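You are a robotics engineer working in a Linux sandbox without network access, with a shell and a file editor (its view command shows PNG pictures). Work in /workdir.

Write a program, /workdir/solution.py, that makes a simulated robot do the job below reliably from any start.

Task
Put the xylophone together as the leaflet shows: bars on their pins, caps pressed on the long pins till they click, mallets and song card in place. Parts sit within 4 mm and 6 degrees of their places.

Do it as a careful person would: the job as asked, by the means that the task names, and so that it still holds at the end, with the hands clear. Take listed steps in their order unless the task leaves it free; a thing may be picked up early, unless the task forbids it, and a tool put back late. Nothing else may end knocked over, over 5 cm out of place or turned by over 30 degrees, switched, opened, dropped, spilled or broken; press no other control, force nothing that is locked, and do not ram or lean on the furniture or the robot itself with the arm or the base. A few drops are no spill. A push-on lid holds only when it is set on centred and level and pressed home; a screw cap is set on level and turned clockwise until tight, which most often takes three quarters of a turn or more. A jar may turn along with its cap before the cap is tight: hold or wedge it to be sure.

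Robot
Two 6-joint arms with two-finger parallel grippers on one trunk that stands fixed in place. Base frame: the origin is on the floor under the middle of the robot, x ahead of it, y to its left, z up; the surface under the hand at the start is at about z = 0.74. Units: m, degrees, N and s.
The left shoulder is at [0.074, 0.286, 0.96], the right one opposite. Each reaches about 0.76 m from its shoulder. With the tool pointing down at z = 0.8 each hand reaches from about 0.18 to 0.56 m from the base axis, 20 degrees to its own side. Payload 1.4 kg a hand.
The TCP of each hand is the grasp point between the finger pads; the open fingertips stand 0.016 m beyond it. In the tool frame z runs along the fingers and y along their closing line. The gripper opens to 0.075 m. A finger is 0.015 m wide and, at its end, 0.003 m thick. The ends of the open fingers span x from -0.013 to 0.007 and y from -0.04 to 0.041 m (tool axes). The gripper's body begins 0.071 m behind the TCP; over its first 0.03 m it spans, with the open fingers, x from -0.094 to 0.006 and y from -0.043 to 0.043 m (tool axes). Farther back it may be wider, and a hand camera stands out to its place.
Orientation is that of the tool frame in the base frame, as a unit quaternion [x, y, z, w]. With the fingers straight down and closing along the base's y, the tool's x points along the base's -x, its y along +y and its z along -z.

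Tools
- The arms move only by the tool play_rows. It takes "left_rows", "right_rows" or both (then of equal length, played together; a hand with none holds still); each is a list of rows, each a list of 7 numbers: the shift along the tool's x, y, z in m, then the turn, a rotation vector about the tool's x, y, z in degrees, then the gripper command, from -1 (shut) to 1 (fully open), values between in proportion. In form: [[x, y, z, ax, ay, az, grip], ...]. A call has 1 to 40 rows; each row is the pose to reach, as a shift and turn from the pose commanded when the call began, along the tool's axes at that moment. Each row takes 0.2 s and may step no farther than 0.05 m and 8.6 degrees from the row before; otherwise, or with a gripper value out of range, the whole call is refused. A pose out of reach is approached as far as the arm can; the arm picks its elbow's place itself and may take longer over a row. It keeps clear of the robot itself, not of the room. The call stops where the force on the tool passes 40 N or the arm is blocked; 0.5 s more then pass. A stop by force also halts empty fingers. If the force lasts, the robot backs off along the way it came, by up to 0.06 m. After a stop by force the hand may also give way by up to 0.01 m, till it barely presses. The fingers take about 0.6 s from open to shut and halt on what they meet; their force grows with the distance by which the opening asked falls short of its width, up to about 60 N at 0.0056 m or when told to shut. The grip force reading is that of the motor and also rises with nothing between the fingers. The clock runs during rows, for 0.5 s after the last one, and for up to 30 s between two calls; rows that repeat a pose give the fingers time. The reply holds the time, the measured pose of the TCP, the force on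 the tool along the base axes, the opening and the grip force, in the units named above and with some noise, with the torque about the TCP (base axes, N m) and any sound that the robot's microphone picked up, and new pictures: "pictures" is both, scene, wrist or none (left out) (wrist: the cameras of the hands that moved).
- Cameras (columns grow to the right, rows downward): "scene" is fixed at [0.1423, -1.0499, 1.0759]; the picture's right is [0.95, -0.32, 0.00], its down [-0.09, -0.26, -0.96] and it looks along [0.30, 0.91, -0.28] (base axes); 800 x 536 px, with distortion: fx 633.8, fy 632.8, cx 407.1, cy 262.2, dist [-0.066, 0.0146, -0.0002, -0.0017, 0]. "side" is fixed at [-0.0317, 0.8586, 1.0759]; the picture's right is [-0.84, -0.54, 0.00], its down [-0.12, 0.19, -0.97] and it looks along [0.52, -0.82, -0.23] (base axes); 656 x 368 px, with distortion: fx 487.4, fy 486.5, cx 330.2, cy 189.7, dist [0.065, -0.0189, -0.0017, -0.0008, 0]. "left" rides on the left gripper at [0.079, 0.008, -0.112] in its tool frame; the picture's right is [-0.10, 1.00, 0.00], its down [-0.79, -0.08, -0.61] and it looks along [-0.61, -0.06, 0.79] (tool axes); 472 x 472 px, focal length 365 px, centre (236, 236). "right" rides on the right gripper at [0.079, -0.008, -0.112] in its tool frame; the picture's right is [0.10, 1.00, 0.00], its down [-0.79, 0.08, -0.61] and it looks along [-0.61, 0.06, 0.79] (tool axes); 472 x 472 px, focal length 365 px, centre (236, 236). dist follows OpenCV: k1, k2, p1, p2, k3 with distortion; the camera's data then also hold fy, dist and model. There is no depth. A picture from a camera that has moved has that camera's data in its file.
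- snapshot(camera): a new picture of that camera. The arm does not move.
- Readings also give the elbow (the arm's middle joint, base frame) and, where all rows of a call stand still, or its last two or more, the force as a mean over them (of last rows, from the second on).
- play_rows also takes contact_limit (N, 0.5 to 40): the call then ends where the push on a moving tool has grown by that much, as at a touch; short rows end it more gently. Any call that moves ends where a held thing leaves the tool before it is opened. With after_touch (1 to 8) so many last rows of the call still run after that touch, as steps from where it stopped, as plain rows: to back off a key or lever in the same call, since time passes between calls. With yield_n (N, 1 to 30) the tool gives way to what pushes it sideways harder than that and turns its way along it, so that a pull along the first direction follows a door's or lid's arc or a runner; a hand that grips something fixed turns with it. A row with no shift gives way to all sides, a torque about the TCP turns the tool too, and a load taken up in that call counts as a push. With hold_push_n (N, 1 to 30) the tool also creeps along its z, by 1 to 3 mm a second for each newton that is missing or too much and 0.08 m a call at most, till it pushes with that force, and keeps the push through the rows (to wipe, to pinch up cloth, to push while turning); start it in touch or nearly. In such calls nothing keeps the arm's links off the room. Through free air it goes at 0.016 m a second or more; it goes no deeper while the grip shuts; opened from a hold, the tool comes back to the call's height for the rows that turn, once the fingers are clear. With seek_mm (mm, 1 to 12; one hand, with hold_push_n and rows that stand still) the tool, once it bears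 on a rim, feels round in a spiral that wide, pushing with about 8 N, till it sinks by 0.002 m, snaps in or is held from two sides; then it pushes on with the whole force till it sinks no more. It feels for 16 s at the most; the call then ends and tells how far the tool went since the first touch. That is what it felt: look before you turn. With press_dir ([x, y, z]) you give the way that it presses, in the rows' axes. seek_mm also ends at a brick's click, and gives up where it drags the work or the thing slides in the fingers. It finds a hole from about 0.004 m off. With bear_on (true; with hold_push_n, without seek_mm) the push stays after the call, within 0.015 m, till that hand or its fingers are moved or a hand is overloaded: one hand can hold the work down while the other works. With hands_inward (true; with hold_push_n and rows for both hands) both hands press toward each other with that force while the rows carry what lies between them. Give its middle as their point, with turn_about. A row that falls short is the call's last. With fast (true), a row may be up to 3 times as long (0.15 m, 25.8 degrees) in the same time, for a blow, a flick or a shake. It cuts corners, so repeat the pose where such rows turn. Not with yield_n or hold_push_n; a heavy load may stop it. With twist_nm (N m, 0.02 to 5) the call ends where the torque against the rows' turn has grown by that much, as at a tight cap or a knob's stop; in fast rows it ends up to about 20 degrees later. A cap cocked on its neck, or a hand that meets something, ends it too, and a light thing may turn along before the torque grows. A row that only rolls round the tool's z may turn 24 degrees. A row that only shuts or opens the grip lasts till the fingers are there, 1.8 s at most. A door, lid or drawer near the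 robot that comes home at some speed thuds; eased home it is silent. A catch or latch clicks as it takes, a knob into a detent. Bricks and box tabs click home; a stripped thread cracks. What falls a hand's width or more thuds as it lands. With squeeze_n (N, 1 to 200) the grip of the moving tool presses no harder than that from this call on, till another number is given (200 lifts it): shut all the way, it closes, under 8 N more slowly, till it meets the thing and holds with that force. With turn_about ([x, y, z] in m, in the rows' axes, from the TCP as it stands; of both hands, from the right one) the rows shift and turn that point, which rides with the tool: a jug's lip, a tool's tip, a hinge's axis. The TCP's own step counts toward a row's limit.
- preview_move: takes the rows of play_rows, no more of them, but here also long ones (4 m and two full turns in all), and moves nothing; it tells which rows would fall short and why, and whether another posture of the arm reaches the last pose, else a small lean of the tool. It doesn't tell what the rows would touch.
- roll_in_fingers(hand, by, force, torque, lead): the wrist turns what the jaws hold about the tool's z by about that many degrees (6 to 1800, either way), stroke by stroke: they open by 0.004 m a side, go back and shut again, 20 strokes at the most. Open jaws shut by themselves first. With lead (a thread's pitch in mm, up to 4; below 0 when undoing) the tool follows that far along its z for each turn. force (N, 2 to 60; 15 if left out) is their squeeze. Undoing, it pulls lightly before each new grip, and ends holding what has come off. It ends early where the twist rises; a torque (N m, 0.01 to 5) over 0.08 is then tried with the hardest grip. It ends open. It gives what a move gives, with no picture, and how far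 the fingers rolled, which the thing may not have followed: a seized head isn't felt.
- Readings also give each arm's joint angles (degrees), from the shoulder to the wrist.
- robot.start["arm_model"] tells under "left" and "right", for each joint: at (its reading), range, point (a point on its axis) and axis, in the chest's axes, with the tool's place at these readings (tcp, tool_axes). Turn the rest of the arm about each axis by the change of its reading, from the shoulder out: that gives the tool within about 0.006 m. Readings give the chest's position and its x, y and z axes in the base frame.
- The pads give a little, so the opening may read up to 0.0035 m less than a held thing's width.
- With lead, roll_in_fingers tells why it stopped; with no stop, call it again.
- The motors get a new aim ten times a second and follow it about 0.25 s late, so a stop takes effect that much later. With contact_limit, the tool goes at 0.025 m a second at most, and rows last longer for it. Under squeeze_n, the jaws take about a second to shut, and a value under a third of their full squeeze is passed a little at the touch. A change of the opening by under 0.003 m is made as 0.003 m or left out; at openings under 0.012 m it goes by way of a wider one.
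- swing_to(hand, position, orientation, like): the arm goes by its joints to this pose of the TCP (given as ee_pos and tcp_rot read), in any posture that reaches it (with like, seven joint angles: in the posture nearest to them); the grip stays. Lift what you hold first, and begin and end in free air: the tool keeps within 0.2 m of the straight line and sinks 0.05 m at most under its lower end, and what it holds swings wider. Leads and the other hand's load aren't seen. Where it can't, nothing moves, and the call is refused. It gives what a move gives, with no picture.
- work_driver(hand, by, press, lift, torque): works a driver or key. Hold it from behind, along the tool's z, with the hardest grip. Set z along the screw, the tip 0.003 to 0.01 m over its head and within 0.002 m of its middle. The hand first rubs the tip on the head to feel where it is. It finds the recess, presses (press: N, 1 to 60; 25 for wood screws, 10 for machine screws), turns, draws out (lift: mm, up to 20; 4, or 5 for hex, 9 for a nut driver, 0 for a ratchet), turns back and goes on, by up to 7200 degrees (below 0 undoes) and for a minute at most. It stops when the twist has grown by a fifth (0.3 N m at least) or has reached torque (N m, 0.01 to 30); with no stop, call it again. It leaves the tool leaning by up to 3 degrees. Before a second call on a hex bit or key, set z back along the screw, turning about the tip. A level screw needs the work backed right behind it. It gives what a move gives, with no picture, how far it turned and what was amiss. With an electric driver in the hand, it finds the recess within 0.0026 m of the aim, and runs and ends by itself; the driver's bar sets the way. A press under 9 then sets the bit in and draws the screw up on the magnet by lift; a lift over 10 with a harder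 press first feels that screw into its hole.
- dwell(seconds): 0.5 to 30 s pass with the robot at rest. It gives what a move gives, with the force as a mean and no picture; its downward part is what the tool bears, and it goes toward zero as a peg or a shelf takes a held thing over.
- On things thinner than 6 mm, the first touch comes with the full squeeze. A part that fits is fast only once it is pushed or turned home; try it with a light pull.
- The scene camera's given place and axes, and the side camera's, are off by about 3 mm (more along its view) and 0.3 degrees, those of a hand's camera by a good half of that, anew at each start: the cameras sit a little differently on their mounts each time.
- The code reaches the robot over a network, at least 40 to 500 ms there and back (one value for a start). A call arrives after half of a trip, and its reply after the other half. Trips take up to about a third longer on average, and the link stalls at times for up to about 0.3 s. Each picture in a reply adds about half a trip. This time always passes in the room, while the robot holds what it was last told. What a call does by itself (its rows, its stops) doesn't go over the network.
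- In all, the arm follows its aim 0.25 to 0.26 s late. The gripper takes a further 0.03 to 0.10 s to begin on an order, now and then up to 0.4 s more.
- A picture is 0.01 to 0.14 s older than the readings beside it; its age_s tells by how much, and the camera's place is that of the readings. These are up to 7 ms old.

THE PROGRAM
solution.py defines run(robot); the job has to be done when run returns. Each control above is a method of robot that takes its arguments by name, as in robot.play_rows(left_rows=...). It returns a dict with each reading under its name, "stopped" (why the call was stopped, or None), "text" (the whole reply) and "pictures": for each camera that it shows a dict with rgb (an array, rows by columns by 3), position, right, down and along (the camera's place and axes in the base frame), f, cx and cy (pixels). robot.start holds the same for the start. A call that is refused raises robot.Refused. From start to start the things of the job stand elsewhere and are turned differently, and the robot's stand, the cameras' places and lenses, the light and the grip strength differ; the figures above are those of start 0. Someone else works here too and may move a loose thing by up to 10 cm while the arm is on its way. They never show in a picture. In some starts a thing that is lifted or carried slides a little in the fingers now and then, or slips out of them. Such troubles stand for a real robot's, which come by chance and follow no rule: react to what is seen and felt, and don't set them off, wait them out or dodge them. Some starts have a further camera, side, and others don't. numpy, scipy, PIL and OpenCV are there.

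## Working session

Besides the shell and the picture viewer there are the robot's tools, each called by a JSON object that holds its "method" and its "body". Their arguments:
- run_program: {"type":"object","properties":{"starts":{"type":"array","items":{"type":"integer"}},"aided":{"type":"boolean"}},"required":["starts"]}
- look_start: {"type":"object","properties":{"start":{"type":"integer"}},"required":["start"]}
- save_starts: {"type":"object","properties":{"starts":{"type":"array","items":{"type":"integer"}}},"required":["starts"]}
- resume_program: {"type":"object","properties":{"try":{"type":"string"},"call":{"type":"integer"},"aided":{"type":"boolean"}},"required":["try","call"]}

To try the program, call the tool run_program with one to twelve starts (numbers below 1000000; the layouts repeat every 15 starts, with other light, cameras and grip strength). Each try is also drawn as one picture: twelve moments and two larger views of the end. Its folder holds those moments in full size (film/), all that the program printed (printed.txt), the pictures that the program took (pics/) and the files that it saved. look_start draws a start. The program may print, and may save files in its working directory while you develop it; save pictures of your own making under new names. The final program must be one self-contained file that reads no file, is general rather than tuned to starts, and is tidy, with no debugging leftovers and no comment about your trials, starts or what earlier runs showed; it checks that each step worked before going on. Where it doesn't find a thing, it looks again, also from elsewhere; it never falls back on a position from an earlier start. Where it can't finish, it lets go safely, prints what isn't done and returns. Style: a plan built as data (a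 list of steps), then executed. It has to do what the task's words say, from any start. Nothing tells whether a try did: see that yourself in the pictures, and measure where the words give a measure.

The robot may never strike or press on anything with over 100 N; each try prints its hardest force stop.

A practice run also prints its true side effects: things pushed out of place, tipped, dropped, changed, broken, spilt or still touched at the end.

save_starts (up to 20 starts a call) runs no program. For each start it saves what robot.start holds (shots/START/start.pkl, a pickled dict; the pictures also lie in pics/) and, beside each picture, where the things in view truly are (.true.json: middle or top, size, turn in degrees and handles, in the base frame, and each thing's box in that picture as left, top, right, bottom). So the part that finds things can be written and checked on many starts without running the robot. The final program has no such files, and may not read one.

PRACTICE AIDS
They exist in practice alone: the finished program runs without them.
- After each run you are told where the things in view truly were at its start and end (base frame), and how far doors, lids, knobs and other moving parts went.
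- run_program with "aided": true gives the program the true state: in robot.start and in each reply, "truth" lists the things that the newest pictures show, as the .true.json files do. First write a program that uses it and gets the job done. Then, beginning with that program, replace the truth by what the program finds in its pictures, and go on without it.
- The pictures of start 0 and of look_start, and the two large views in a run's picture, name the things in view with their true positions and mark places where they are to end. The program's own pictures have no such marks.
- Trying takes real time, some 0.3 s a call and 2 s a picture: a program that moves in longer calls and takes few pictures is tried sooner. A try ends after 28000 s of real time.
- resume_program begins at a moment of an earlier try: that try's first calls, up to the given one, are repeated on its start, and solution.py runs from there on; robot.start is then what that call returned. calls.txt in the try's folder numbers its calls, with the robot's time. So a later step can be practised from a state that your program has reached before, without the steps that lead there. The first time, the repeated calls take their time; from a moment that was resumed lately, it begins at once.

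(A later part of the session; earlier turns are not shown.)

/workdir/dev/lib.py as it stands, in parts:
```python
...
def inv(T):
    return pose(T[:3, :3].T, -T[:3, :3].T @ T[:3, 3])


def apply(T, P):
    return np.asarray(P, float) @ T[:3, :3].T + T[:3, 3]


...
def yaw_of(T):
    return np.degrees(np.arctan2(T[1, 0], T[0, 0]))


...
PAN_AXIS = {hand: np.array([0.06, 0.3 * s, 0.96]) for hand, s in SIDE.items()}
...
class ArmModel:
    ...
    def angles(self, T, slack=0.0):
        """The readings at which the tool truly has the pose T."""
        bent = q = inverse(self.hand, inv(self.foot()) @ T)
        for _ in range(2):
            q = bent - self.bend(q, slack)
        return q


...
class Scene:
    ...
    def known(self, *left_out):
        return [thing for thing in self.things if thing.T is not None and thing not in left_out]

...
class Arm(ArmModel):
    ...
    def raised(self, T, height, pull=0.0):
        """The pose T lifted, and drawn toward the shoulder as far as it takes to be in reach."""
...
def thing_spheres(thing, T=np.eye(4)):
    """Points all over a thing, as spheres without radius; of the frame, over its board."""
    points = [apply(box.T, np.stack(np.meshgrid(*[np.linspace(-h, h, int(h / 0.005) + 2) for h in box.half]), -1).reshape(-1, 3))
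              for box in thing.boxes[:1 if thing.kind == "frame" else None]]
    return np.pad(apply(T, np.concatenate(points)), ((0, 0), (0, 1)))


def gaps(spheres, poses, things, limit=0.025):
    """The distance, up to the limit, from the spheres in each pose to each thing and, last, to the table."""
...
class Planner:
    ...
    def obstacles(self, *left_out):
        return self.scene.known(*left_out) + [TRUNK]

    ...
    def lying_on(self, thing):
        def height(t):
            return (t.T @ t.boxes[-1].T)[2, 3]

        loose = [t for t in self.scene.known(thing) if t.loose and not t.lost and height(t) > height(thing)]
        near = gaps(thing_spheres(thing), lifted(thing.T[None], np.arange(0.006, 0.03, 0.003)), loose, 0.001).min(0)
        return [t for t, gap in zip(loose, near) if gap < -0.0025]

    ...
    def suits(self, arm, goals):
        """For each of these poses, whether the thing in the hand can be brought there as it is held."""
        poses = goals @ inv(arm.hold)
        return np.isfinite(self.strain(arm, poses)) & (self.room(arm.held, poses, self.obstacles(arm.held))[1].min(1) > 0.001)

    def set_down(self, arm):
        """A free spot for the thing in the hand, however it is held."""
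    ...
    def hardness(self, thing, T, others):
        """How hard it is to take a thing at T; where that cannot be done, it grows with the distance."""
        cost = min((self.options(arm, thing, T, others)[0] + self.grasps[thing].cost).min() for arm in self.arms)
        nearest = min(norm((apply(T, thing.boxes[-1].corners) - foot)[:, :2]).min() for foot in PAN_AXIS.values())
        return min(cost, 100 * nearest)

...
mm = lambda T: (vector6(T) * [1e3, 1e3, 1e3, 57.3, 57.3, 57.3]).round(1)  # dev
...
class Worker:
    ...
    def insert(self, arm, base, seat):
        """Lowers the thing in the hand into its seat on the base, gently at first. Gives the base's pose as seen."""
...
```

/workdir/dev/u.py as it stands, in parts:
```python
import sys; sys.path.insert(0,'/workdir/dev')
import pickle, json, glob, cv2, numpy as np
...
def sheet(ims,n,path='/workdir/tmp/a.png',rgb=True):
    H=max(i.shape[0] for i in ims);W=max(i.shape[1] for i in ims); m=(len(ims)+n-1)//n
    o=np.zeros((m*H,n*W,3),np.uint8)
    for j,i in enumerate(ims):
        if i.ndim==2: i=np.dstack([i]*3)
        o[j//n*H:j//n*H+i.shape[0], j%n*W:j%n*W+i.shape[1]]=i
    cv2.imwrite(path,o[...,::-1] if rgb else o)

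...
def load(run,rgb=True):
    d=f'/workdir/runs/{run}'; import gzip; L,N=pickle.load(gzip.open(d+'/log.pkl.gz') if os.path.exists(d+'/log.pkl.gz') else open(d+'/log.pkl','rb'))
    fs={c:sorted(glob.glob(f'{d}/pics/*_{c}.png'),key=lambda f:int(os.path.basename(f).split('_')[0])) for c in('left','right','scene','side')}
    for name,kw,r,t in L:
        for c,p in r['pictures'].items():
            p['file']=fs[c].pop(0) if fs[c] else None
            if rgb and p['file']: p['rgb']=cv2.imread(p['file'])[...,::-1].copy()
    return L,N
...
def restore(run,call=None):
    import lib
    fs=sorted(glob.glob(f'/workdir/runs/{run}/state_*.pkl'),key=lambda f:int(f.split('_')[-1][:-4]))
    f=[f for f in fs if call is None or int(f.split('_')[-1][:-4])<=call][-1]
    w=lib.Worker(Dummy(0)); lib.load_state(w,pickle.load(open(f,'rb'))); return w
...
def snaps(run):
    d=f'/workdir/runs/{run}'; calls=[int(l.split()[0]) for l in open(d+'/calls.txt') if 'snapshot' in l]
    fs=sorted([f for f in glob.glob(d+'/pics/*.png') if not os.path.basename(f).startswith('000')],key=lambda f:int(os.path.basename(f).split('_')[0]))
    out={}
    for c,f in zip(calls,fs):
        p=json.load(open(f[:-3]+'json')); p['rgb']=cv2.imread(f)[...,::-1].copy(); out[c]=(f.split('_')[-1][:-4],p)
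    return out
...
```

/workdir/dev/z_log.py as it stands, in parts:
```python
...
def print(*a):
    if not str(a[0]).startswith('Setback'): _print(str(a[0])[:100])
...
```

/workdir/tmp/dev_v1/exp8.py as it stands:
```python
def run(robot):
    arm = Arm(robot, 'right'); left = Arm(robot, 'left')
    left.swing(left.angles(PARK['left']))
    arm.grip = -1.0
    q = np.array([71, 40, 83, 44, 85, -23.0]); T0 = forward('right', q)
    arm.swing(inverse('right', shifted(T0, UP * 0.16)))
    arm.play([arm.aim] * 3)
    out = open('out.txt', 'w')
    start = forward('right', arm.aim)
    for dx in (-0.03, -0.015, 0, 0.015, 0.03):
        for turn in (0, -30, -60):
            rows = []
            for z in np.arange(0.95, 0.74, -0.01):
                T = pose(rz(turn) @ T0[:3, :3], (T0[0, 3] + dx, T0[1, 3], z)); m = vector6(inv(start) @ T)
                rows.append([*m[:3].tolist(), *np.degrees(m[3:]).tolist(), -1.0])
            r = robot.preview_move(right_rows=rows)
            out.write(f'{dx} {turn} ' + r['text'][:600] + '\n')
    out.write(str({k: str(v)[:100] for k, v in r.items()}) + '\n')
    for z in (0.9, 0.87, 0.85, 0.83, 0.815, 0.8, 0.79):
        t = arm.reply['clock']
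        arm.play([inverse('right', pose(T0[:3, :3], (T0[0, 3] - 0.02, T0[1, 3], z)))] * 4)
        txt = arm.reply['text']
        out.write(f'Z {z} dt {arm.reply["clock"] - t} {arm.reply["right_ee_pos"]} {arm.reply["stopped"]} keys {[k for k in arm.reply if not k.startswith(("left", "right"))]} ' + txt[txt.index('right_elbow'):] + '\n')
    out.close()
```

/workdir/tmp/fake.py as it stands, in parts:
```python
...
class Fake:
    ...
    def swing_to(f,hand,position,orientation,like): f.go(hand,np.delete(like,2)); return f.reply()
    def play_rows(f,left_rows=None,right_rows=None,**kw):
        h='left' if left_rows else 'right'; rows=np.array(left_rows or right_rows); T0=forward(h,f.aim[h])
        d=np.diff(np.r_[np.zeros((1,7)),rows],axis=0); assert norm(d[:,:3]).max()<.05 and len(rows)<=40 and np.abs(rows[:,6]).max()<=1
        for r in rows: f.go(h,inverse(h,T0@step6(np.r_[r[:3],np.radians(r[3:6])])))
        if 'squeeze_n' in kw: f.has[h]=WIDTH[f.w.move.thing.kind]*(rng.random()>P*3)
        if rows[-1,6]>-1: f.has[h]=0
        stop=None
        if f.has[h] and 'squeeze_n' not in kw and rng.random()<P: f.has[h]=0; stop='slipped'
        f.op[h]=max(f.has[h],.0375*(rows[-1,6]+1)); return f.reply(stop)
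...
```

```bash
cd /workdir; awk '$1>=895 && $1<=1015' runs/012_start55/notes.txt | cut -c1-170; echo; awk '$1>=300 && $1<=360' runs/012_start48/notes.txt | cut -c1-170 | uniq
```

```text
895 press 23 snap [-2.6  0.3 -4.4  0.   0.5  0.3]
898 saved press a cap on the pink bar's long pin 1621
898 GRASP mallet 1 right [ 0.2971 -0.1342  0.7506] tilt 15 cost 0.0 to [ 0.3012 -0.0527  0.7698]
900 sight mallet 1 None None
900 SETBACK lay the first mallet in its cradles the mallet 1 is not where it was
908 found mallet 1 [ 0.2337 -0.1109  0.7506] -171 [139, 40]
908 GRASP mallet 1 right [ 0.2337 -0.1109  0.7506] tilt 2 cost 0.5 to [ 0.3012 -0.0527  0.7698]
911 sight mallet 1 76/0.92(0/0) [-0.6 -1.2  0.2 -0.   0.   0.2]
917 poise 4 1.21 0.31 [-0.22  1.05  0.    0.14  0.    0.1 ]
919 shut 0.0105 [-1.   2.2 -1.4 -0.5 -0.5 -0.4]
920 held mallet 1 26/0.74(0/0) [ 0.6  1.8 -1.4 -0.   1.6  0.8] 26/0.68(0/0) [ 1.   1.6 -1.4 -0.1  3.7  0.8]
923 held mallet 1 25/0.66c(25/38) [ 0.4  2.6 -0.5 -0.   0.2 -0.2] 24/0.63(0/0) [ 0.4  1.2 -0.3 -0.1  1.2  1.4]
923 base 21/1.00(17/30) [-0.   0.2 -0.1  0.   0.   0.1]
925 held mallet 1 24/0.63(0/0) [ 0.2  1.7 -0.3 -0.   0.4  0.9] 24/0.62(0/0) [ 0.3  1.2 -0.2 -0.1  1.   1.4]
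925 base 20/1.00(24/37) [-0.8  0.3 -0.2 -0.1 -0.1 -0.1]
925 line 3.88 0.58 0.82
932 poise 7 0.71 0.09 [-0.11  0.82  0.    0.    0.   -0.03]
933 held mallet 1 24/0.63(0/0) [ 0.2  1.6 -0.3 -0.   0.4  0.9] 24/0.63(0/0) [ 0.3  1.2 -0.2 -0.1  1.   1.4]
933 base 21/1.00(16/29) [-0.3 -0.8  0.2 -0.   0.   0.1]
933 line 0.41 0.06 0.8
934 lowered [ 0.9 -1.6  6.1 -0.4 -0.3  0.2]
935 TRY mallet 1 (0, 0) 1.5 [-3.8  1.1  2.6  0.4  0.8  0.3]
936 TRY mallet 1 (0, 0) 3 [-2.3  0.4 -0.2  0.2  0.5  0.3]
946 base 46/1.00(23/38) [-0.   0.1  0.  -0.1 -0.1  0.2]
946 SEATED mallet 1 39/0.80c(39/49) [-1.7  1.1  0.2  0.   0.   0. ]
946 base 62/0.93(49/78) [ 0.   1.3 -0.8 -0.1  0.   0. ]
946 SEATED mallet 1 47/0.68c(47/69) [-2.5  1.  -1.   0.  -0.1  0.5]
946 base 52/0.91(34/54) [ 1.6 -1.2 -0.5 -0.  -0.   0. ]
946 SEATED mallet 1 None None
946 saved lay the first mallet in its cradles 1708
946 GRASP mallet 2 right [ 0.5218 -0.5098  0.7505] tilt 22 cost 3.0 to [0.2967 0.2534 0.7698]
948 sight mallet 2 57/0.80(0/0) [ 1.4 -2.   1.  -0.   0.   0. ]
960 poise 10 1.81 0.28 [-0.11  1.72  0.    0.27  0.   -0.42]
962 shut 0.0105 [ 2.6  7.9 -4.5  0.8  0.8 -0.2]
963 held mallet 2 None None None None
964 SETBACK lay the second mallet in its cradles the right arm finds no free path
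965 SETBACK lay the second mallet in its cradles the right arm cannot reach there
966 SETBACK lay the second mallet in its cradles the right arm cannot reach there
967 SETBACK lay the second mallet in its cradles the right arm cannot reach there
968 SETBACK lay the second mallet in its cradles the right arm cannot reach there
969 SETBACK lay the second mallet in its cradles the right arm cannot reach there
970 SETBACK lay the second mallet in its cradles the right arm cannot reach there
974 held mallet 2 None None None None
976 PUT mallet 2 [-3.2  3.6 -5.   0.1  0.7  0.5]
979 GRASP mallet 2 right [ 0.6464 -0.4034  0.7505] tilt 22 cost 0.4 to [0.2967 0.2534 0.7698]
981 sight mallet 2 66/0.90(0/0) [-2.7  6.2  0.5  0.   0.1  0. ]
991 poise 8 1.79 0.39 [-0.2   0.71  0.    0.18  0.    0.2 ]
993 shut 0.0105 [ 2.   2.   1.  -0.9  1.4 -0.2]
994 held mallet 2 18/0.67c(18/27) [-2.2  1.5  0.1 -0.1  0.8 -0.5] 24/0.92(0/0) [ 4.1  1.8 -9.  -0.3  2.5 -0.9]
994 SLID mallet 2
998 held mallet 2 19/0.70c(19/27) [ 0.1  0.  -0.5 -0.   0.1 -0. ] 18/0.69c(18/26) [ 0.3 -0.  -1.  -0.   0.2 -0.1]
998 base None None
998 SETBACK lay the second mallet in its cradles the frame is not where it was
1010 found frame [0.3927 0.1023 0.7398] -89 [149]
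1011 SETBACK lay the second mallet in its cradles the right arm finds no free path
1011 saved end 1841
1012 SETBACK take the hands away the right arm finds no free path
1013 SETBACK take the hands away the right arm finds no free path
1014 SETBACK take the hands away the right arm finds no free path

301 GRASP blue bar left [ 0.388  -0.1247  0.74  ] tilt 20 cost 1.7 to [0.4714 0.2128 0.7757]
305 sight blue bar 81/1.00(33/38) [-3.  -0.6  0.5 -0.  -0.  -0. ]
310 shut 0.023 [-1.   0.9 -0.8  0.2  0.1 -0.1]
311 held blue bar 51/1.00(32/38) [-0.2  0.6 -0.4  0.1 -0.3 -0.1] 51/1.00(31/38) [-0.2  0.6 -0.4  0.2 -0.3 -0.1]
314 held blue bar 50/0.98(28/38) [-0.   0.6 -0.7  0.  -0.  -0.1] 50/0.98(30/38) [ 0.   0.6 -0.8 -0.1  0.  -0.1]
314 base 138/0.88(103/128) [-0.2  0.5  0.5  0.1  0.1 -0. ]
316 held blue bar 51/1.00(29/38) [-0.   0.5 -0.7  0.1 -0.  -0.1] 51/1.00(28/38) [ 0.   0.5 -0.7  0.2  0.  -0.1]
316 base 123/0.88(112/143) [-0.3 -0.  -0.1  0.1  0.1 -0. ]
316 line 1.75 0.06 1.06
321 poise 5 0.74 0.06 [0.09 1.11 0.   0.02 0.   0.16]
322 held blue bar 51/1.00(30/38) [-0.   0.5 -0.7  0.1 -0.1 -0.1] 50/1.00(29/38) [ 0.   0.5 -0.8  0.2 -0.  -0.1]
322 base 123/0.87(111/140) [ 0.3 -1.9  0.6  0.  -0.1 -0.3]
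322 line 2.83 0.23 1.0
326 held blue bar 51/1.00(27/38) [-0.   0.6 -0.7  0.1  0.  -0.1] 51/1.00(29/38) [ 0.   0.6 -0.8  0.1  0.  -0.1]
326 base 124/0.89(108/145) [ 0.1  1.2 -0.1 -0.   0.   0.2]
326 line 1.23 0.26 1.01
328 held blue bar 51/1.00(30/38) [-0.   0.5 -0.7  0.1 -0.  -0.1] 50/1.00(30/38) [ 0.   0.5 -0.8  0.1  0.  -0.1]
328 base 121/0.86(100/140) [ 0.1 -0.4  0.2  0.  -0.  -0.1]
328 line 0.31 0.05 1.0
329 lowered [-1.1 -2.1 13.9 -1.3  0.2 -0.1]
330 TRY blue bar (0, 0) 1.5 [-0.9 -0.8  9.7 -0.4  0.1 -0.1]
331 TRY blue bar (0, 0) 3 [-0.9 -1.1 -1.1 -0.6  0.1 -0.1]
335 base 148/0.88(123/151) [-0.7  0.6  0.7  0.1  0.2  0.2]
335 SEATED blue bar 71/0.88(25/38) [-1.  -0.7  0.7 -0.  -0.1 -0.2]
335 saved put the blue bar on its pins 596
335 STROKE purple bar left hook [0.6678 0.5412 0.7401] 125 -> [0.629  0.5375 0.7401] 65
338 sight purple bar 81/1.00(35/38) [-0.4  0.6  0.3  0.  -0.1  0.1]
341 down [ 1.3  0.6 -1.2 -0.3  0.4  0.3] [-0.001  -0.0016 -0.0002]
347 end [-0.0025  0.0007 -0.0011]
355 found purple bar [0.6128 0.5129 0.74  ] 106 [173, 106]
355 HOME [0.4104 0.2021 0.74  ] -5 [0.4104 0.2021 0.74  ]
355 SETBACK put the purple bar on its pins there is no way to bring a bar to its place
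355 HOME [0.4104 0.2021 0.74  ] -5 [0.4104 0.2021 0.74  ]
355 SETBACK put the purple bar on its pins there is no way to bring a bar to its place
355 HOME [0.4104 0.2021 0.74  ] -5 [0.4104 0.2021 0.74  ]
355 SETBACK put the purple bar on its pins there is no way to bring a bar to its place
```

```bash
cd /workdir; cat > tmp/h7.py <<'E'
import sys; sys.path.insert(0,'/workdir/dev')
from u import *; import lib
L,N=load('012_start55',False)
for i in list(range(947,977))+list(range(1009,len(L))):
    n,k,r,t=L[i]
    if 'right_ee_pos' in r: print(i,n,len(k.get('right_rows',[])),r['right_ee_pos'],np.delete(r['right_joint angles'],2),r['right_ft_force'],r['text'][:60].replace('\n',' '))
w=restore('012_start55'); a=w.arms[1]; print(a.T[:3,3],a.q,a.held and a.held.name,lib.mm(a.hold))
g=w.planner.set_down(a); print(g[:3,3],lib.yaw_of(g),w.planner.suits(a,g[None]))
T=a.raised(g@lib.inv(a.hold),.03); print(T[:3,3],a.angles(T))
E
python tmp/h7.py
```

```text
947 play_rows 20 [0.5442, -0.4426, 0.8062] [-13.9  67.2  39.3  78.7 111.8 104.1] [-10.8, 2.8, 0.3] 
949 play_rows 4 [0.5493, -0.4452, 0.781] [-14.   71.5  36.6  77.2 112.  104. ] [-10.8, 3.1, 0.5] 
950 play_rows 6 [0.5556, -0.4477, 0.7745] [-14.1  71.5  37.9  74.2 112.  104. ] [2.6, 0.8, 1.7] 
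951 play_rows 5 [0.5464, -0.4459, 0.7593] [-14.2  73.4  37.7  75.2 111.9 104. ] [-9.8, 2.0, 1.0] 
952 play_rows 6 [0.5495, -0.4507, 0.7642] [-14.6  73.2  37.   75.1 111.8 104. ] [-7.6, 0.9, 1.4] 
953 play_rows 5 [0.554, -0.4517, 0.7667] [-14.6  73.4  35.9  75.  111.8 104. ] [0.5, -1.1, -0.9] 
954 play_rows 5 [0.5559, -0.452, 0.7732] [-14.6  73.6  34.   76.5 111.8 104. ] [-0.9, -0.5, 0.6] 
955 play_rows 5 [0.5492, -0.4507, 0.7644] [-14.7  75.   33.3  77.8 111.7 104. ] [-10.4, 1.6, 1.9] 
956 play_rows 5 [0.5553, -0.4522, 0.7715] [-14.7  75.1  31.4  78.2 111.6 104. ] [-7.2, 1.1, 0.7] 
957 play_rows 5 [0.5575, -0.4531, 0.772] [-14.7  75.9  29.6  78.8 111.6 104. ] [0.9, -1.3, 2.4] 
958 play_rows 5 [0.5517, -0.451, 0.768] [-14.7  76.   30.4  79.4 111.6 104. ] [1.9, 0.5, 0.9] 
959 play_rows 5 [0.5537, -0.4521, 0.7693] [-14.7  76.1  30.   79.3 111.6 104. ] [3.9, -1.4, -0.1] 
960 play_rows 5 [0.5544, -0.4528, 0.7765] [-14.8  76.5  27.5  81.3 111.5 104. ] [-9.0, 3.7, 0.5] 
961 play_rows 7 [0.5498, -0.4496, 0.759] [-14.6  79.3  25.9  81.9 111.5 104. ] [-8.8, 1.6, 3.2] 
962 play_rows 4 [0.5561, -0.4508, 0.7649] [-14.6  79.8  23.4  82.6 111.4 104. ] [-7.0, 0.6, 0.7] 
964 play_rows 6 [0.5499, -0.4461, 0.8118] [-14.3  72.4  27.7  85.4 111.3 104. ] [9.3, -2.8, -0.7] 
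965 play_rows 4 [0.5528, -0.4439, 0.815] [-14.   72.5  26.8  85.7 111.3 104.1] [2.4, -1.2, 0.6] 
966 play_rows 4 [0.5564, -0.4433, 0.8198] [-13.9  72.5  25.6  85.9 111.1 104.1] [-8.2, 0.5, -0.5] 
967 play_rows 4 [0.5606, -0.4422, 0.8262] [-13.7  72.6  23.8  86.6 111.  104.1] [2.2, -1.1, 0.6] 
968 play_rows 4 [0.5681, -0.4417, 0.8354] [-13.4  73.2  20.5  87.4 110.9 104.1] [-2.5, 0.0, 0.8] 
969 play_rows 4 [0.5683, -0.4386, 0.8345] [-13.1  73.2  20.8  87.3 110.9 104.1] [-4.1, 0.6, -0.9] 
970 play_rows 4 [0.5707, -0.4368, 0.8338] [-12.9  73.2  20.9  86.8 110.9 104.1] [-4.2, 1.0, -0.7] 
971 play_rows 4 [0.5755, -0.436, 0.84] [-12.7  74.3  17.3  88.1 110.7 104.1] [-1.3, 0.2, 1.2] 
972 play_rows 5 [0.5588, -0.43, 0.8875] [-12.5  62.2  30.4  86.7 110.6 104.1] [9.8, -2.3, 1.5] 
973 play_rows 19 [0.5906, -0.3582, 0.8012] [-5.1 57.8 59.7 42.4 99.5 23.4] [0.9, -0.8, 1.8] 
975 play_rows 7 [0.5856, -0.3608, 0.7664] [-5.4 60.5 62.4 37.8 99.7 22.8] [1.5, 0.8, 2.3] 
976 play_rows 4 [0.5841, -0.3591, 0.7591] [-5.2 61.3 62.5 37.5 99.6 22.8] [-1.2, 0.0, 3.1] 
1009 play_rows 0 [0.2668, -0.4485, 0.976] [-34.2   6.2  99.1  75.2  91.1  -4.4] [2.5, -1.4, 0.7] 
1011 play_rows 0 [0.2664, -0.4487, 0.9758] [-34.2   6.1  99.2  75.2  91.1  -4.4] [3.3, -1.2, 0.2] 
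1012 play_rows 4 [0.2683, -0.4477, 0.9754] [-33.9   6.2  99.2  75.   91.   -4.5] [-2.9, 0.5, -1.0] 
1013 play_rows 4 [0.2687, -0.4477, 0.9753] [-33.9   6.2  99.2  74.9  91.   -4.5] [-2.1, -1.2, 0.4] 
1014 play_rows 4 [0.2688, -0.4476, 0.9753] [-33.8   6.2  99.2  74.9  91.   -4.5] [-1.2, 0.0, -0.2] 
1015 play_rows 4 [0.2691, -0.4474, 0.975] [-33.8   6.2  99.2  74.9  91.   -4.6] [-0.8, 0.2, 0.2] 
1016 play_rows 3 [0.2675, -0.4486, 0.976] [-34.1   6.2  99.1  75.1  91.1  -4.4] [0.4, 0.7, -2.5] 
1017 play_rows 0 [0.2676, -0.4488, 0.9763] [-34.2   6.2  99.   75.1  91.2  -4.4] [-0.3, 0.0, -3.0] 
1019 play_rows 0 [0.2675, -0.449, 0.9766] [-34.2   6.1  99.   75.1  91.2  -4.4] [0.8, 1.0, -2.3] 
1021 play_rows 0 [0.2677, -0.4493, 0.9769] [-34.2   6.1  98.9  75.1  91.2  -4.4] [-0.1, -0.3, -1.4] 
1023 play_rows 0 [0.2678, -0.4496, 0.9772] [-34.2   6.1  98.9  75.1  91.2  -4.4] [0.4, 0.6, -2.3] 
1025 play_rows 0 [0.268, -0.4499, 0.9775] [-34.3   6.1  98.8  75.1  91.2  -4.4] [0.8, 0.4, -1.7] 
1027 play_rows 0 [0.268, -0.4501, 0.9777] [-34.3   6.   98.8  75.1  91.2  -4.4] [0.7, -0.5, -1.7] 
1029 play_rows 0 [0.2681, -0.4502, 0.9778] [-34.3   6.   98.7  75.1  91.2  -4.4] [0.6, 1.1, -1.6] 
1031 play_rows 0 [0.2682, -0.4503, 0.978] [-34.3   6.   98.7  75.1  91.2  -4.4] [0.4, 0.7, -1.1] 
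1033 play_rows 0 [0.2682, -0.4504, 0.9782] [-34.3   6.   98.7  75.1  91.2  -4.4] [0.3, -0.4, -1.8] 
1035 play_rows 0 [0.2681, -0.4504, 0.9784] [-34.3   6.   98.6  75.2  91.2  -4.4] [0.4, -0.2, -1.2] 
1037 play_rows 0 [0.2682, -0.4504, 0.9786] [-34.3   6.   98.6  75.2  91.2  -4.4] [0.5, -0.3, -1.2] 
1039 play_rows 0 [0.2682, -0.4506, 0.9789] [-34.4   5.9  98.6  75.2  91.2  -4.4] [0.5, -0.2, -1.5] 
1040 play_rows 0 [0.2685, -0.4509, 0.9791] [-34.4   5.9  98.6  75.2  91.2  -4.4] [0.5, -0.5, -1.2] 
1042 play_rows 0 [0.2685, -0.451, 0.9793] [-34.4   5.9  98.5  75.2  91.2  -4.4] [0.5, -1.3, -1.6] 
1044 play_rows 0 [0.2686, -0.4511, 0.9795] [-34.4   5.9  98.5  75.2  91.2  -4.3] [0.3, -0.6, -0.4] 
1045 play_rows 11 [0.2157, -0.5302, 0.967] [-46.7   9.1  98.6  75.2  93.5 -52. ] [0.1, 1.6, 1.0] 
1047 play_rows 7 [0.2634, -0.4192, 0.9481] [-32.8 -14.6 124.   55.1  77.5 -36.9] [3.1, -3.4, 2.2] 
1049 play_rows 14 [0.321, -0.4769, 0.9543] [-23.8   8.2 102.5  69.6  94.4 -94.1] [-5.0, 1.3, -3.6] 
1051 play_rows 8 [0.3851, -0.5953, 0.9722] [ -29.8   30.9   72.3   73.5  108.8 -101.4] [-5.5, 3.7, -2.8] 
1053 play_rows 15 [0.4917, -0.5186, 0.9234] [-28.1  43.4  57.   64.1  77.5 -37. ] [-7.9, 4.2, -2.6] 
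1055 play_rows 10 [0.5244, -0.4668, 0.948] [-19.6  43.5  51.8  64.6  92.8   9.1] [-2.7, 1.0, -1.6] 
1057 play_rows 7 [0.5425, -0.4058, 0.9403] [-12.8  43.6  53.4  62.9  86.7  -7.6] [-1.2, -0.2, -0.4] 
1059 play_rows 7 [0.5406, -0.2867, 0.9374] [  0.7  40.3  59.6  61.2  82.5 -18.7] [7.9, -0.2, 0.9] 
1061 play_rows 6 [0.5203, -0.1749, 0.9189] [14.8 38.5 66.8 54.8 87.6 -5.4] [8.6, 0.8, 2.1] 
1063 play_rows 14 [0.4597, -0.1574, 0.9498] [ 19.4  33.2  67.3  74.1  75.4 -70.2] [3.7, 1.1, -0.1] 
1065 play_rows 10 [0.2607, -0.2494, 0.9787] [ 17.6 -10.  113.3  72.2  87.  -28.8] [2.9, 1.6, 2.2] 
1067 play_rows 22 [0.3562, -0.1057, 1.0072] [17.8 10.7 92.  72.3 71.6 91.8] [-5.4, -1.5, -3.6] 
1068 play_rows 3 [0.3686, -0.099, 1.0077] [ 17.8  12.4  90.5  72.6  70.1 102.3] [-4.6, -1.4, -3.5] 
1070 play_rows 15 [0.2081, -0.0274, 0.9307] [ 64.    7.3 106.9  62.6 109.3  83.2] [2.6, 3.1, 1.4] 
1072 play_rows 19 [0.2691, -0.4483, 0.975] [-34.    6.6  98.9  75.1  91.   -4.3] [-0.7, 1.2, -3.6] 
1073 play_rows 0 [0.2692, -0.4492, 0.9758] [-34.2   6.6  98.7  75.1  90.7  -4.7] [-0.1, 1.3, -2.4] 
1074 play_rows 0 [0.2693, -0.4493, 0.9759] [-34.2   6.6  98.6  75.1  90.7  -4.7] [-1.2, 1.3, -2.3] 
1076 play_rows 0 [0.2695, -0.4496, 0.9763] [-34.3   6.5  98.6  75.1  90.7  -4.7] [0.0, 0.5, -2.1] 
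1077 play_rows 0 [0.2697, -0.4498, 0.9766] [-34.3   6.5  98.5  75.1  90.7  -4.7] [0.4, 1.2, -1.5] 
1079 play_rows 0 [0.2698, -0.45, 0.9768] [-34.3   6.5  98.5  75.1  90.7  -4.8] [0.0, 0.6, -1.9] 
1081 play_rows 0 [0.2699, -0.4502, 0.977] [-34.3   6.5  98.4  75.1  90.7  -4.8] [-0.3, 1.5, -1.4] 
1082 play_rows 22 [0.3533, 0.0455, 0.9575] [ 42.   43.6  51.   77.4  59.6 -38.7] [-7.0, -6.1, -3.3] 
1084 play_rows 10 [0.2563, 0.0364, 0.9612] [51.2 12.5 98.1 44.3 69.3 -1.2] [5.3, 4.3, 0.9] 
1086 play_rows 20 [0.1446, 0.197, 1.016] [ 78.6  34.6  53.9  71.8  99.3 101.3] [-0.8, -6.7, -3.2] 
1088 play_rows 4 [0.1434, 0.1951, 1.0123] [ 78.7  34.4  54.8  71.7  99.5 101.6] [2.2, 7.9, 3.0] 
1089 play_rows 4 [0.143, 0.1949, 1.0112] [ 78.7  34.4  55.1  71.5  99.5 101.6] [1.9, 5.7, 3.3] 
1090 play_rows 4 [0.1421, 0.1936, 1.0081] [ 78.8  34.4  55.6  71.5  99.5 101.6] [2.0, 7.3, 2.6] 
1091 play_rows 22 [0.3619, -0.349, 0.9831] [-10.5  12.5  89.3  74.   92.6  18.7] [4.4, -1.3, 0.9] 
1092 play_rows 7 [0.2711, -0.4498, 0.9758] [-34.1   6.5  98.6  74.7  90.8  -4.5] [4.1, -1.8, 1.2] 
1093 play_rows 0 [0.2702, -0.4495, 0.9756] [-34.2   6.4  98.8  74.7  90.7  -4.8] [4.6, -2.3, 1.2] 
1095 play_rows 0 [0.27, -0.4495, 0.9756] [-34.2   6.4  98.9  74.7  90.7  -4.8] [3.7, -1.5, 0.5] 
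1097 play_rows 0 [0.2697, -0.4496, 0.9755] [-34.3   6.3  98.9  74.7  90.6  -4.9] [4.1, -1.5, 2.4] 
1099 play_rows 0 [0.2695, -0.4495, 0.9754] [-34.3   6.3  99.   74.7  90.6  -4.9] [3.4, -1.5, 1.3] 
1101 play_rows 0 [0.2692, -0.4495, 0.9754] [-34.3   6.3  99.   74.7  90.6  -4.9] [4.2, -1.2, 0.7] 
1103 play_rows 0 [0.269, -0.4496, 0.9752] [-34.3   6.2  99.1  74.8  90.6  -4.9] [3.5, -1.3, 0.7] 
1105 play_rows 0 [0.2689, -0.4495, 0.9752] [-34.4   6.2  99.1  74.8  90.6  -4.9] [3.2, -1.4, 0.6] 
1107 play_rows 0 [0.2687, -0.4495, 0.9752] [-34.4   6.2  99.1  74.8  90.6  -4.9] [3.3, -0.9, 0.8] 
1109 play_rows 0 [0.2686, -0.4495, 0.9752] [-34.4   6.2  99.1  74.8  90.6  -4.9] [2.5, -1.1, 0.5] 
1111 play_rows 0 [0.2682, -0.4493, 0.9754] [-34.4   6.2  99.2  74.8  90.6  -4.9] [2.6, -1.7, 0.7] 
1113 play_rows 0 [0.268, -0.4493, 0.9754] [-34.4   6.1  99.2  74.8  90.6  -4.9] [2.2, -1.1, 0.4] 
1115 play_rows 0 [0.2678, -0.4492, 0.9754] [-34.4   6.1  99.2  74.8  90.6  -4.9] [2.6, -1.4, 1.4] 
1116 play_rows 0 [0.2678, -0.4492, 0.9754] [-34.4   6.1  99.2  74.8  90.6  -4.9] [2.1, -0.8, 1.4] 
1118 play_rows 0 [0.2678, -0.4491, 0.9755] [-34.5   6.1  99.3  74.8  90.6  -4.9] [2.5, -1.8, 0.0] 
1120 play_rows 0 [0.2676, -0.449, 0.9755] [-34.5   6.   99.3  74.8  90.6  -5. ] [2.2, -1.6, 0.1] 
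1121 play_rows 11 [0.2126, -0.5297, 0.9662] [-47.    8.7  99.3  74.9  93.5 -52.2] [-2.0, 2.0, -0.4] 
1123 play_rows 7 [0.2609, -0.4205, 0.9476] [-33.5 -14.7 124.2  55.3  77.3 -37.7] [1.4, -3.5, 1.8] 
1125 play_rows 14 [0.3213, -0.4775, 0.9557] [-24.    8.2 102.2  69.7  94.3 -94.1] [-4.2, 1.3, -2.0] 
1127 play_rows 8 [0.3843, -0.5961, 0.9733] [ -30.    30.8   72.1   73.7  108.6 -101.4] [-6.7, 3.1, -2.6] 
1129 play_rows 15 [0.4925, -0.5175, 0.9235] [-27.9  43.8  56.3  64.6  77.4 -36.7] [-7.6, 4.0, -2.2] 
1131 play_rows 10 [0.5237, -0.4668, 0.9457] [-19.7  43.8  51.7  64.7  92.7   8.8] [-3.7, -0.3, -3.4] 
1133 play_rows 7 [0.5429, -0.4059, 0.9381] [-12.9  43.9  53.4  62.8  86.5  -7.4] [5.4, -2.3, 2.0] 
1135 play_rows 7 [0.5404, -0.2853, 0.9384] [  0.9  40.3  59.3  61.6  82.9 -18.4] [9.8, -0.7, 1.1] 
1137 play_rows 6 [0.5201, -0.1765, 0.9188] [14.6 38.2 67.3 54.6 87.2 -5.9] [8.4, 1.2, 1.6] 
1139 play_rows 14 [0.4584, -0.1577, 0.9483] [ 19.4  33.4  67.3  74.5  75.5 -70.2] [2.6, 0.4, -1.7] 
1141 play_rows 10 [0.2609, -0.2494, 0.9793] [ 17.6 -10.2 113.3  72.1  87.1 -28.5] [2.8, 0.8, 2.2] 
1143 play_rows 22 [0.3553, -0.1062, 1.0076] [17.7 10.6 92.  72.6 71.5 91.5] [-4.2, -1.0, -2.4] 
1144 play_rows 3 [0.37, -0.0987, 1.0099] [ 17.8  12.5  89.8  73.   70.2 102.6] [-5.2, -0.9, -3.3] 
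1146 play_rows 15 [0.2077, -0.0292, 0.931] [ 64.    7.  107.2  62.7 109.3  83.2] [2.7, 4.1, 0.7] 
1148 play_rows 19 [0.268, -0.4476, 0.973] [-34.    6.7  99.3  75.   91.   -4.2] [0.0, 1.5, -3.2] 
1149 play_rows 4 [0.2698, -0.4483, 0.9742] [-33.9   6.7  98.9  74.9  90.7  -4.9] [-0.2, -0.3, 1.2] 
1150 play_rows 4 [0.2701, -0.4483, 0.9741] [-33.9   6.7  98.9  74.9  90.7  -4.9] [-1.1, 0.2, 1.0] 
[ 0.2737 -0.4477  0.9769] [-34.0032   6.3886  98.8079  75.1185  91.102   -4.7003] mallet 2 [ -71.     0.3   31.8   -0.9 -158.8   -1.1]
[ 0.3472 -0.342   0.7507] 29.999999999999996 [False]
[ 0.2797 -0.3806  0.782 ] [-25.5687   5.399  150.5486  11.1364  71.8291 -52.5573]
```

```bash
cd /workdir; cat >> dev/u.py <<'E'
def plan_view(w,extra=(),k=900):
    """drawing of what the worker believes, x up, y left"""
    import lib
    o=np.full((int(.75*k),int(1.45*k),3),235,np.uint8); px=lambda P:np.round(np.c_[(.8-P[:,1])*k,(.88-P[:,0])*k]).astype(np.int32)
    col=dict(zip(lib.COLOURS,[(220,0,0),(255,140,0),(220,200,0),(0,170,0),(0,170,170),(0,80,255),(140,60,200),(255,120,170)]))
    for t in w.scene.known():
        for b in t.boxes: cv2.polylines(o,[cv2.convexHull(px(lib.apply(t.T,b.corners)))],True,col.get(t.name.split()[0],(0,0,0)) if not t.lost else (150,150,150),1)
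    for t,T in extra:
        for b in t.boxes: cv2.polylines(o,[cv2.convexHull(px(lib.apply(T,b.corners)))],True,(255,0,255),1)
    for p in lib.PAN_AXIS.values():
        for r in(.55,.65): cv2.circle(o,tuple(px(p[None])[0].tolist()),int(r*k),(200,200,200),1)
    return o
E
cat > tmp/h8.py <<'E'
import sys; sys.path.insert(0,'/workdir/dev')
from u import *; import lib
w=restore('012_start48',500); P=w.planner; b=w.scene.bars[6]; print(b.T[:3,3],lib.yaw_of(b.T),b.lost)
S=snaps('012_start48'); ks=[k for k in S if 335<k<=355]; print(ks)
oth=P.obstacles(b); print('lying on',[t.name for t in P.lying_on(b)],'hard',P.hardness(b,b.T,oth),P.hardness(b,b.T,[t for t in oth if not t.loose]),P.hardness(b,b.T,[]))
print([(t.name,round(g,3)) for t,g in zip(oth,lib.gaps(lib.thing_spheres(b),b.T[None],oth,.08)[0]) if g<.08])
sheet([plan_view(w,k=650)[:472,:944]]+[np.hstack([S[k][1]['rgb'] for k in ks[i:i+2]]) for i in (0,2)],2)
E
python tmp/h8.py
```

```text
[0.6124 0.5119 0.74  ] 106.18724288877176 False
[338, 350, 352, 355]
lying on [] hard 57.76094059181518 57.76094059181518 57.76094059181518
[('card stand', np.float64(0.003)), ('song card', np.float64(0.021)), ('cap 1', np.float64(0.037))]
```

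View /workdir/tmp/a.png

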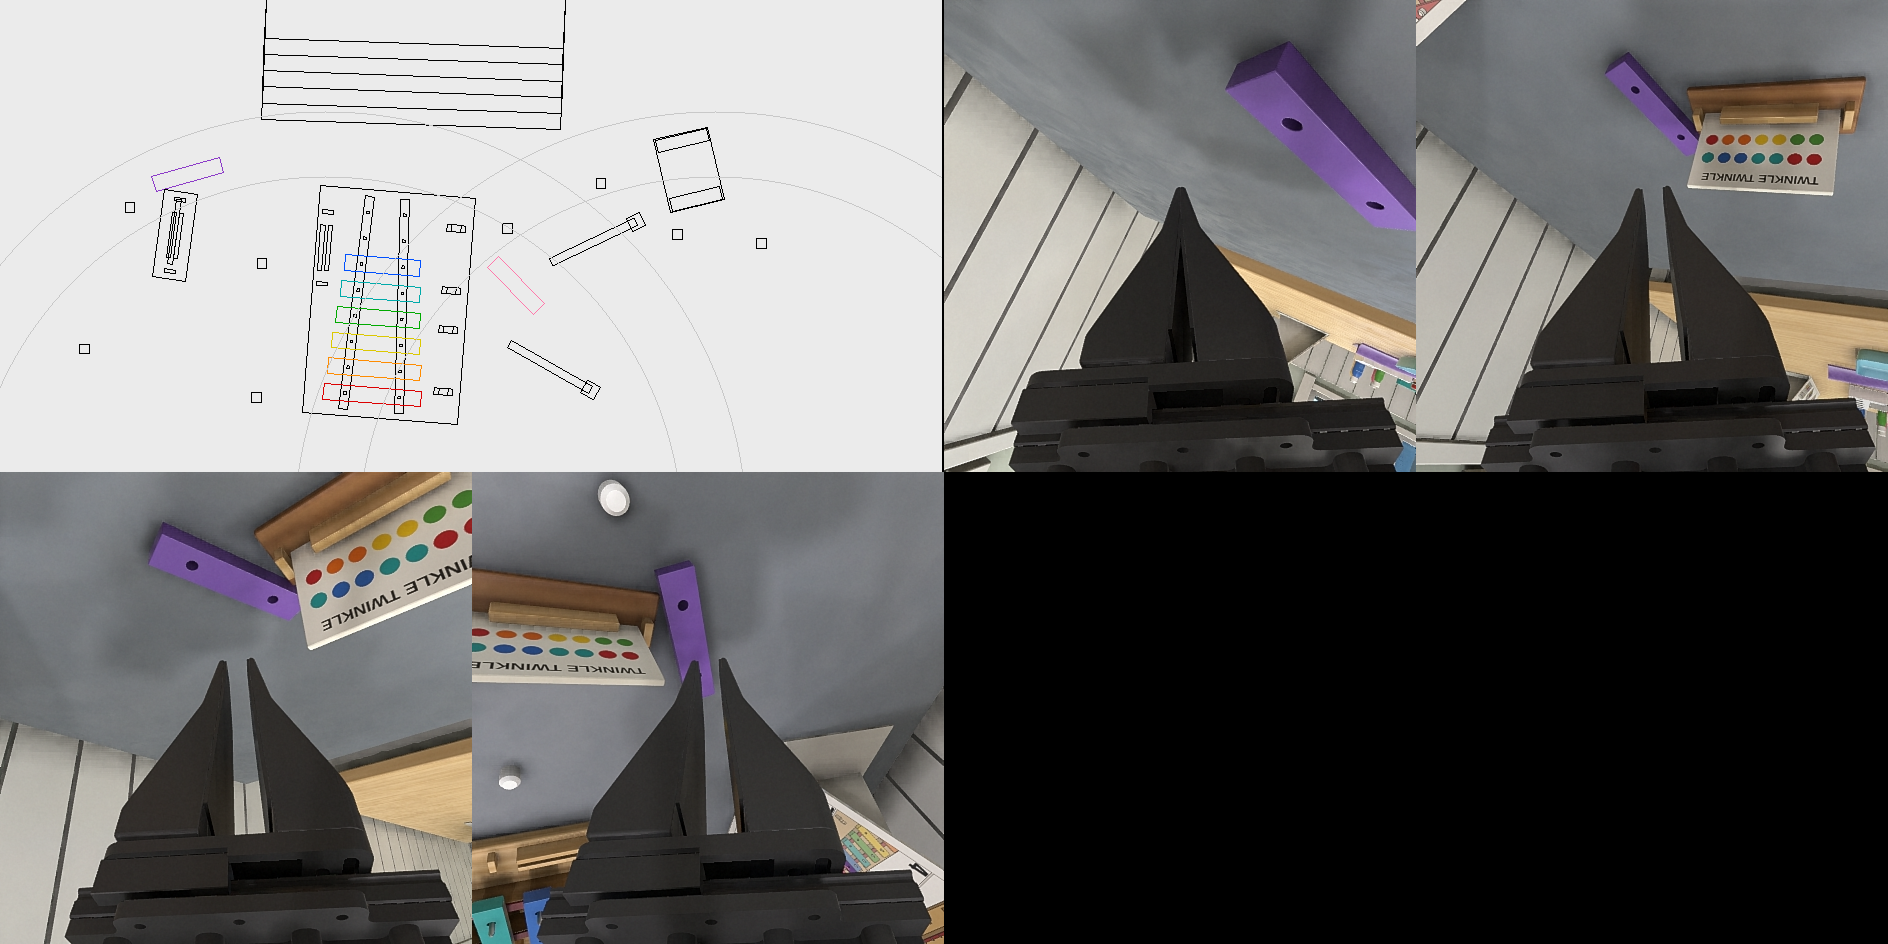

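```bash
cd /workdir; for d in runs/010_* runs/011_* runs/012_*; do grep -A4 STROKE $d/notes.txt 2>/dev/null | grep "STROKE\|found\|SETB" | sed "s|^|${d#runs/} |" | cut -c1-140; done
```

```text
012_start46 592 STROKE cap 1 right press [ 0.7453 -0.3861  0.7401] 0 -> [ 0.6712 -0.3559  0.7401] 0
012_start46 615 found cap 1 [ 0.683  -0.3275  0.7401] 0 [85]
012_start47 138 STROKE red bar left hook [0.6948 0.48   0.7401] 107 -> [0.6447 0.4873 0.7401] 57
012_start47 157 found red bar [0.6146 0.4722 0.7402] 90 [271, 171]
012_start47 173 STROKE red bar left hook [0.6146 0.4722 0.7402] 90 -> [0.5761 0.4863 0.7402] 50
012_start47 189 found red bar [0.5742 0.4831 0.7401] 57 [258, 212]
012_start48 335 STROKE purple bar left hook [0.6678 0.5412 0.7401] 125 -> [0.629  0.5375 0.7401] 65
012_start48 355 found purple bar [0.6128 0.5129 0.74  ] 106 [173, 106]
012_start50 283 STROKE blue bar right hook [ 0.6484 -0.2368  0.7401] 87 -> [ 0.6216 -0.2256  0.7401] 47
012_start50 300 found blue bar [ 0.6106 -0.2317  0.74  ] 69 [232, 173]
012_start51 260 STROKE blue bar right hook [ 0.6642 -0.1901  0.7401] 115 -> [ 0.6473 -0.2041  0.7401] 145
012_start51 276 found blue bar [ 0.6377 -0.2005  0.7401] 129 [216, 108]
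012_start52 284 STROKE teal bar left press [0.6392 0.6426 0.74  ] 164 -> [0.5622 0.621  0.74  ] 164
012_start52 306 found teal bar [0.6386 0.6424 0.74  ] 164 [209, 169]
012_start52 306 STROKE teal bar left press [0.6386 0.6424 0.74  ] 164 -> [0.5616 0.6209 0.74  ] 164
012_start52 327 found teal bar [0.6395 0.6427 0.74  ] 164 [199, 162]
012_start52 327 STROKE teal bar left press [0.6395 0.6427 0.74  ] 164 -> [0.5625 0.6212 0.74  ] 164
012_start52 347 found teal bar [0.6388 0.6428 0.74  ] 164 [208, 168]
012_start52 347 STROKE teal bar left press [0.6388 0.6428 0.74  ] 164 -> [0.5618 0.6212 0.74  ] 164
012_start52 368 found teal bar [0.639 0.643 0.74 ] 164 [223, 181]
012_start52 368 STROKE teal bar left press [0.639 0.643 0.74 ] 164 -> [0.562  0.6215 0.74  ] 164
012_start52 388 found teal bar [0.6391 0.6423 0.74  ] 164 [210, 168]
012_start52 388 STROKE teal bar left press [0.6391 0.6423 0.74  ] 164 -> [0.5621 0.6208 0.74  ] 164
012_start52 408 found teal bar [0.6394 0.6422 0.74  ] 164 [210, 166]
012_start52 408 STROKE teal bar left press [0.6394 0.6422 0.74  ] 164 -> [0.5623 0.6208 0.74  ] 164
012_start52 415 SETBACK put the teal bar on its pins the left arm was stopped: stopped in row 3 (left hand): the force on the tool passed it
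012_start52 423 STROKE teal bar left press [0.6402 0.6426 0.74  ] 164 -> [0.5631 0.6211 0.74  ] 164
012_start52 444 found teal bar [0.6281 0.6384 0.7401] 165 [208, 169]
012_start52 444 STROKE teal bar left press [0.6281 0.6384 0.7401] 165 -> [0.5511 0.6167 0.7401] 165
012_start52 464 found teal bar [0.56   0.6207 0.74  ] 167 [199, 159]
012_start54 278 STROKE teal bar left press [0.7467 0.5801 0.74  ] 104 -> [0.6726 0.5499 0.74  ] 104
012_start54 299 found teal bar [0.7478 0.5807 0.7401] 105 [164, 132]
012_start54 299 STROKE teal bar left press [0.7478 0.5807 0.7401] 105 -> [0.6737 0.5504 0.7401] 105
012_start54 320 found teal bar [0.7475 0.5801 0.7401] 105 [162, 131]
012_start54 320 STROKE teal bar left press [0.7475 0.5801 0.7401] 105 -> [0.6734 0.5499 0.7401] 105
012_start54 341 found teal bar [0.7422 0.5772 0.7401] 102 [171, 131]
012_start54 341 STROKE teal bar left press [0.7422 0.5772 0.7401] 102 -> [0.6681 0.5471 0.7401] 102
012_start54 362 found teal bar [0.7371 0.5744 0.74  ] 99 [167, 130]
012_start54 362 STROKE teal bar left press [0.7371 0.5744 0.74  ] 99 -> [0.6629 0.5444 0.74  ] 99
012_start54 383 found teal bar [0.7323 0.5715 0.7401] 96 [171, 131]
012_start54 383 STROKE teal bar left press [0.7323 0.5715 0.7401] 96 -> [0.6582 0.5416 0.7401] 96
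012_start54 404 found teal bar [0.7233 0.5665 0.7401] 91 [155, 120]
012_start54 404 STROKE teal bar left press [0.7233 0.5665 0.7401] 91 -> [0.6439 0.5569 0.7401] 91
012_start54 426 found teal bar [0.6676 0.551  0.74  ] 67 [252, 207]
012_start54 813 STROKE cap 6 right press [ 0.7589 -0.0791  0.7403] 0 -> [ 0.6827 -0.1032  0.7403] 0
012_start54 835 found cap 6 [ 0.6794 -0.1018  0.7402] 0 [84]
012_start55 138 STROKE red bar left hook [0.648  0.6473 0.74  ] 165 -> [0.6512 0.6063 0.74  ] -155
012_start55 154 found red bar [0.6461 0.6118 0.74  ] 12 [223, 196]
012_start56 85 STROKE yellow bar left hook [0.5936 0.1951 0.74  ] 85 -> [0.5585 0.1859 0.74  ] 125
012_start56 105 found yellow bar [0.5518 0.1887 0.74  ] 116 [151, 123]
012_start56 174 STROKE orange bar right hook [ 0.7409 -0.3379  0.74  ] 104 -> [ 0.7001 -0.377   0.74  ] 164
012_start56 194 found orange bar [ 0.6786 -0.3765  0.7399] 146 [285, 247]
```

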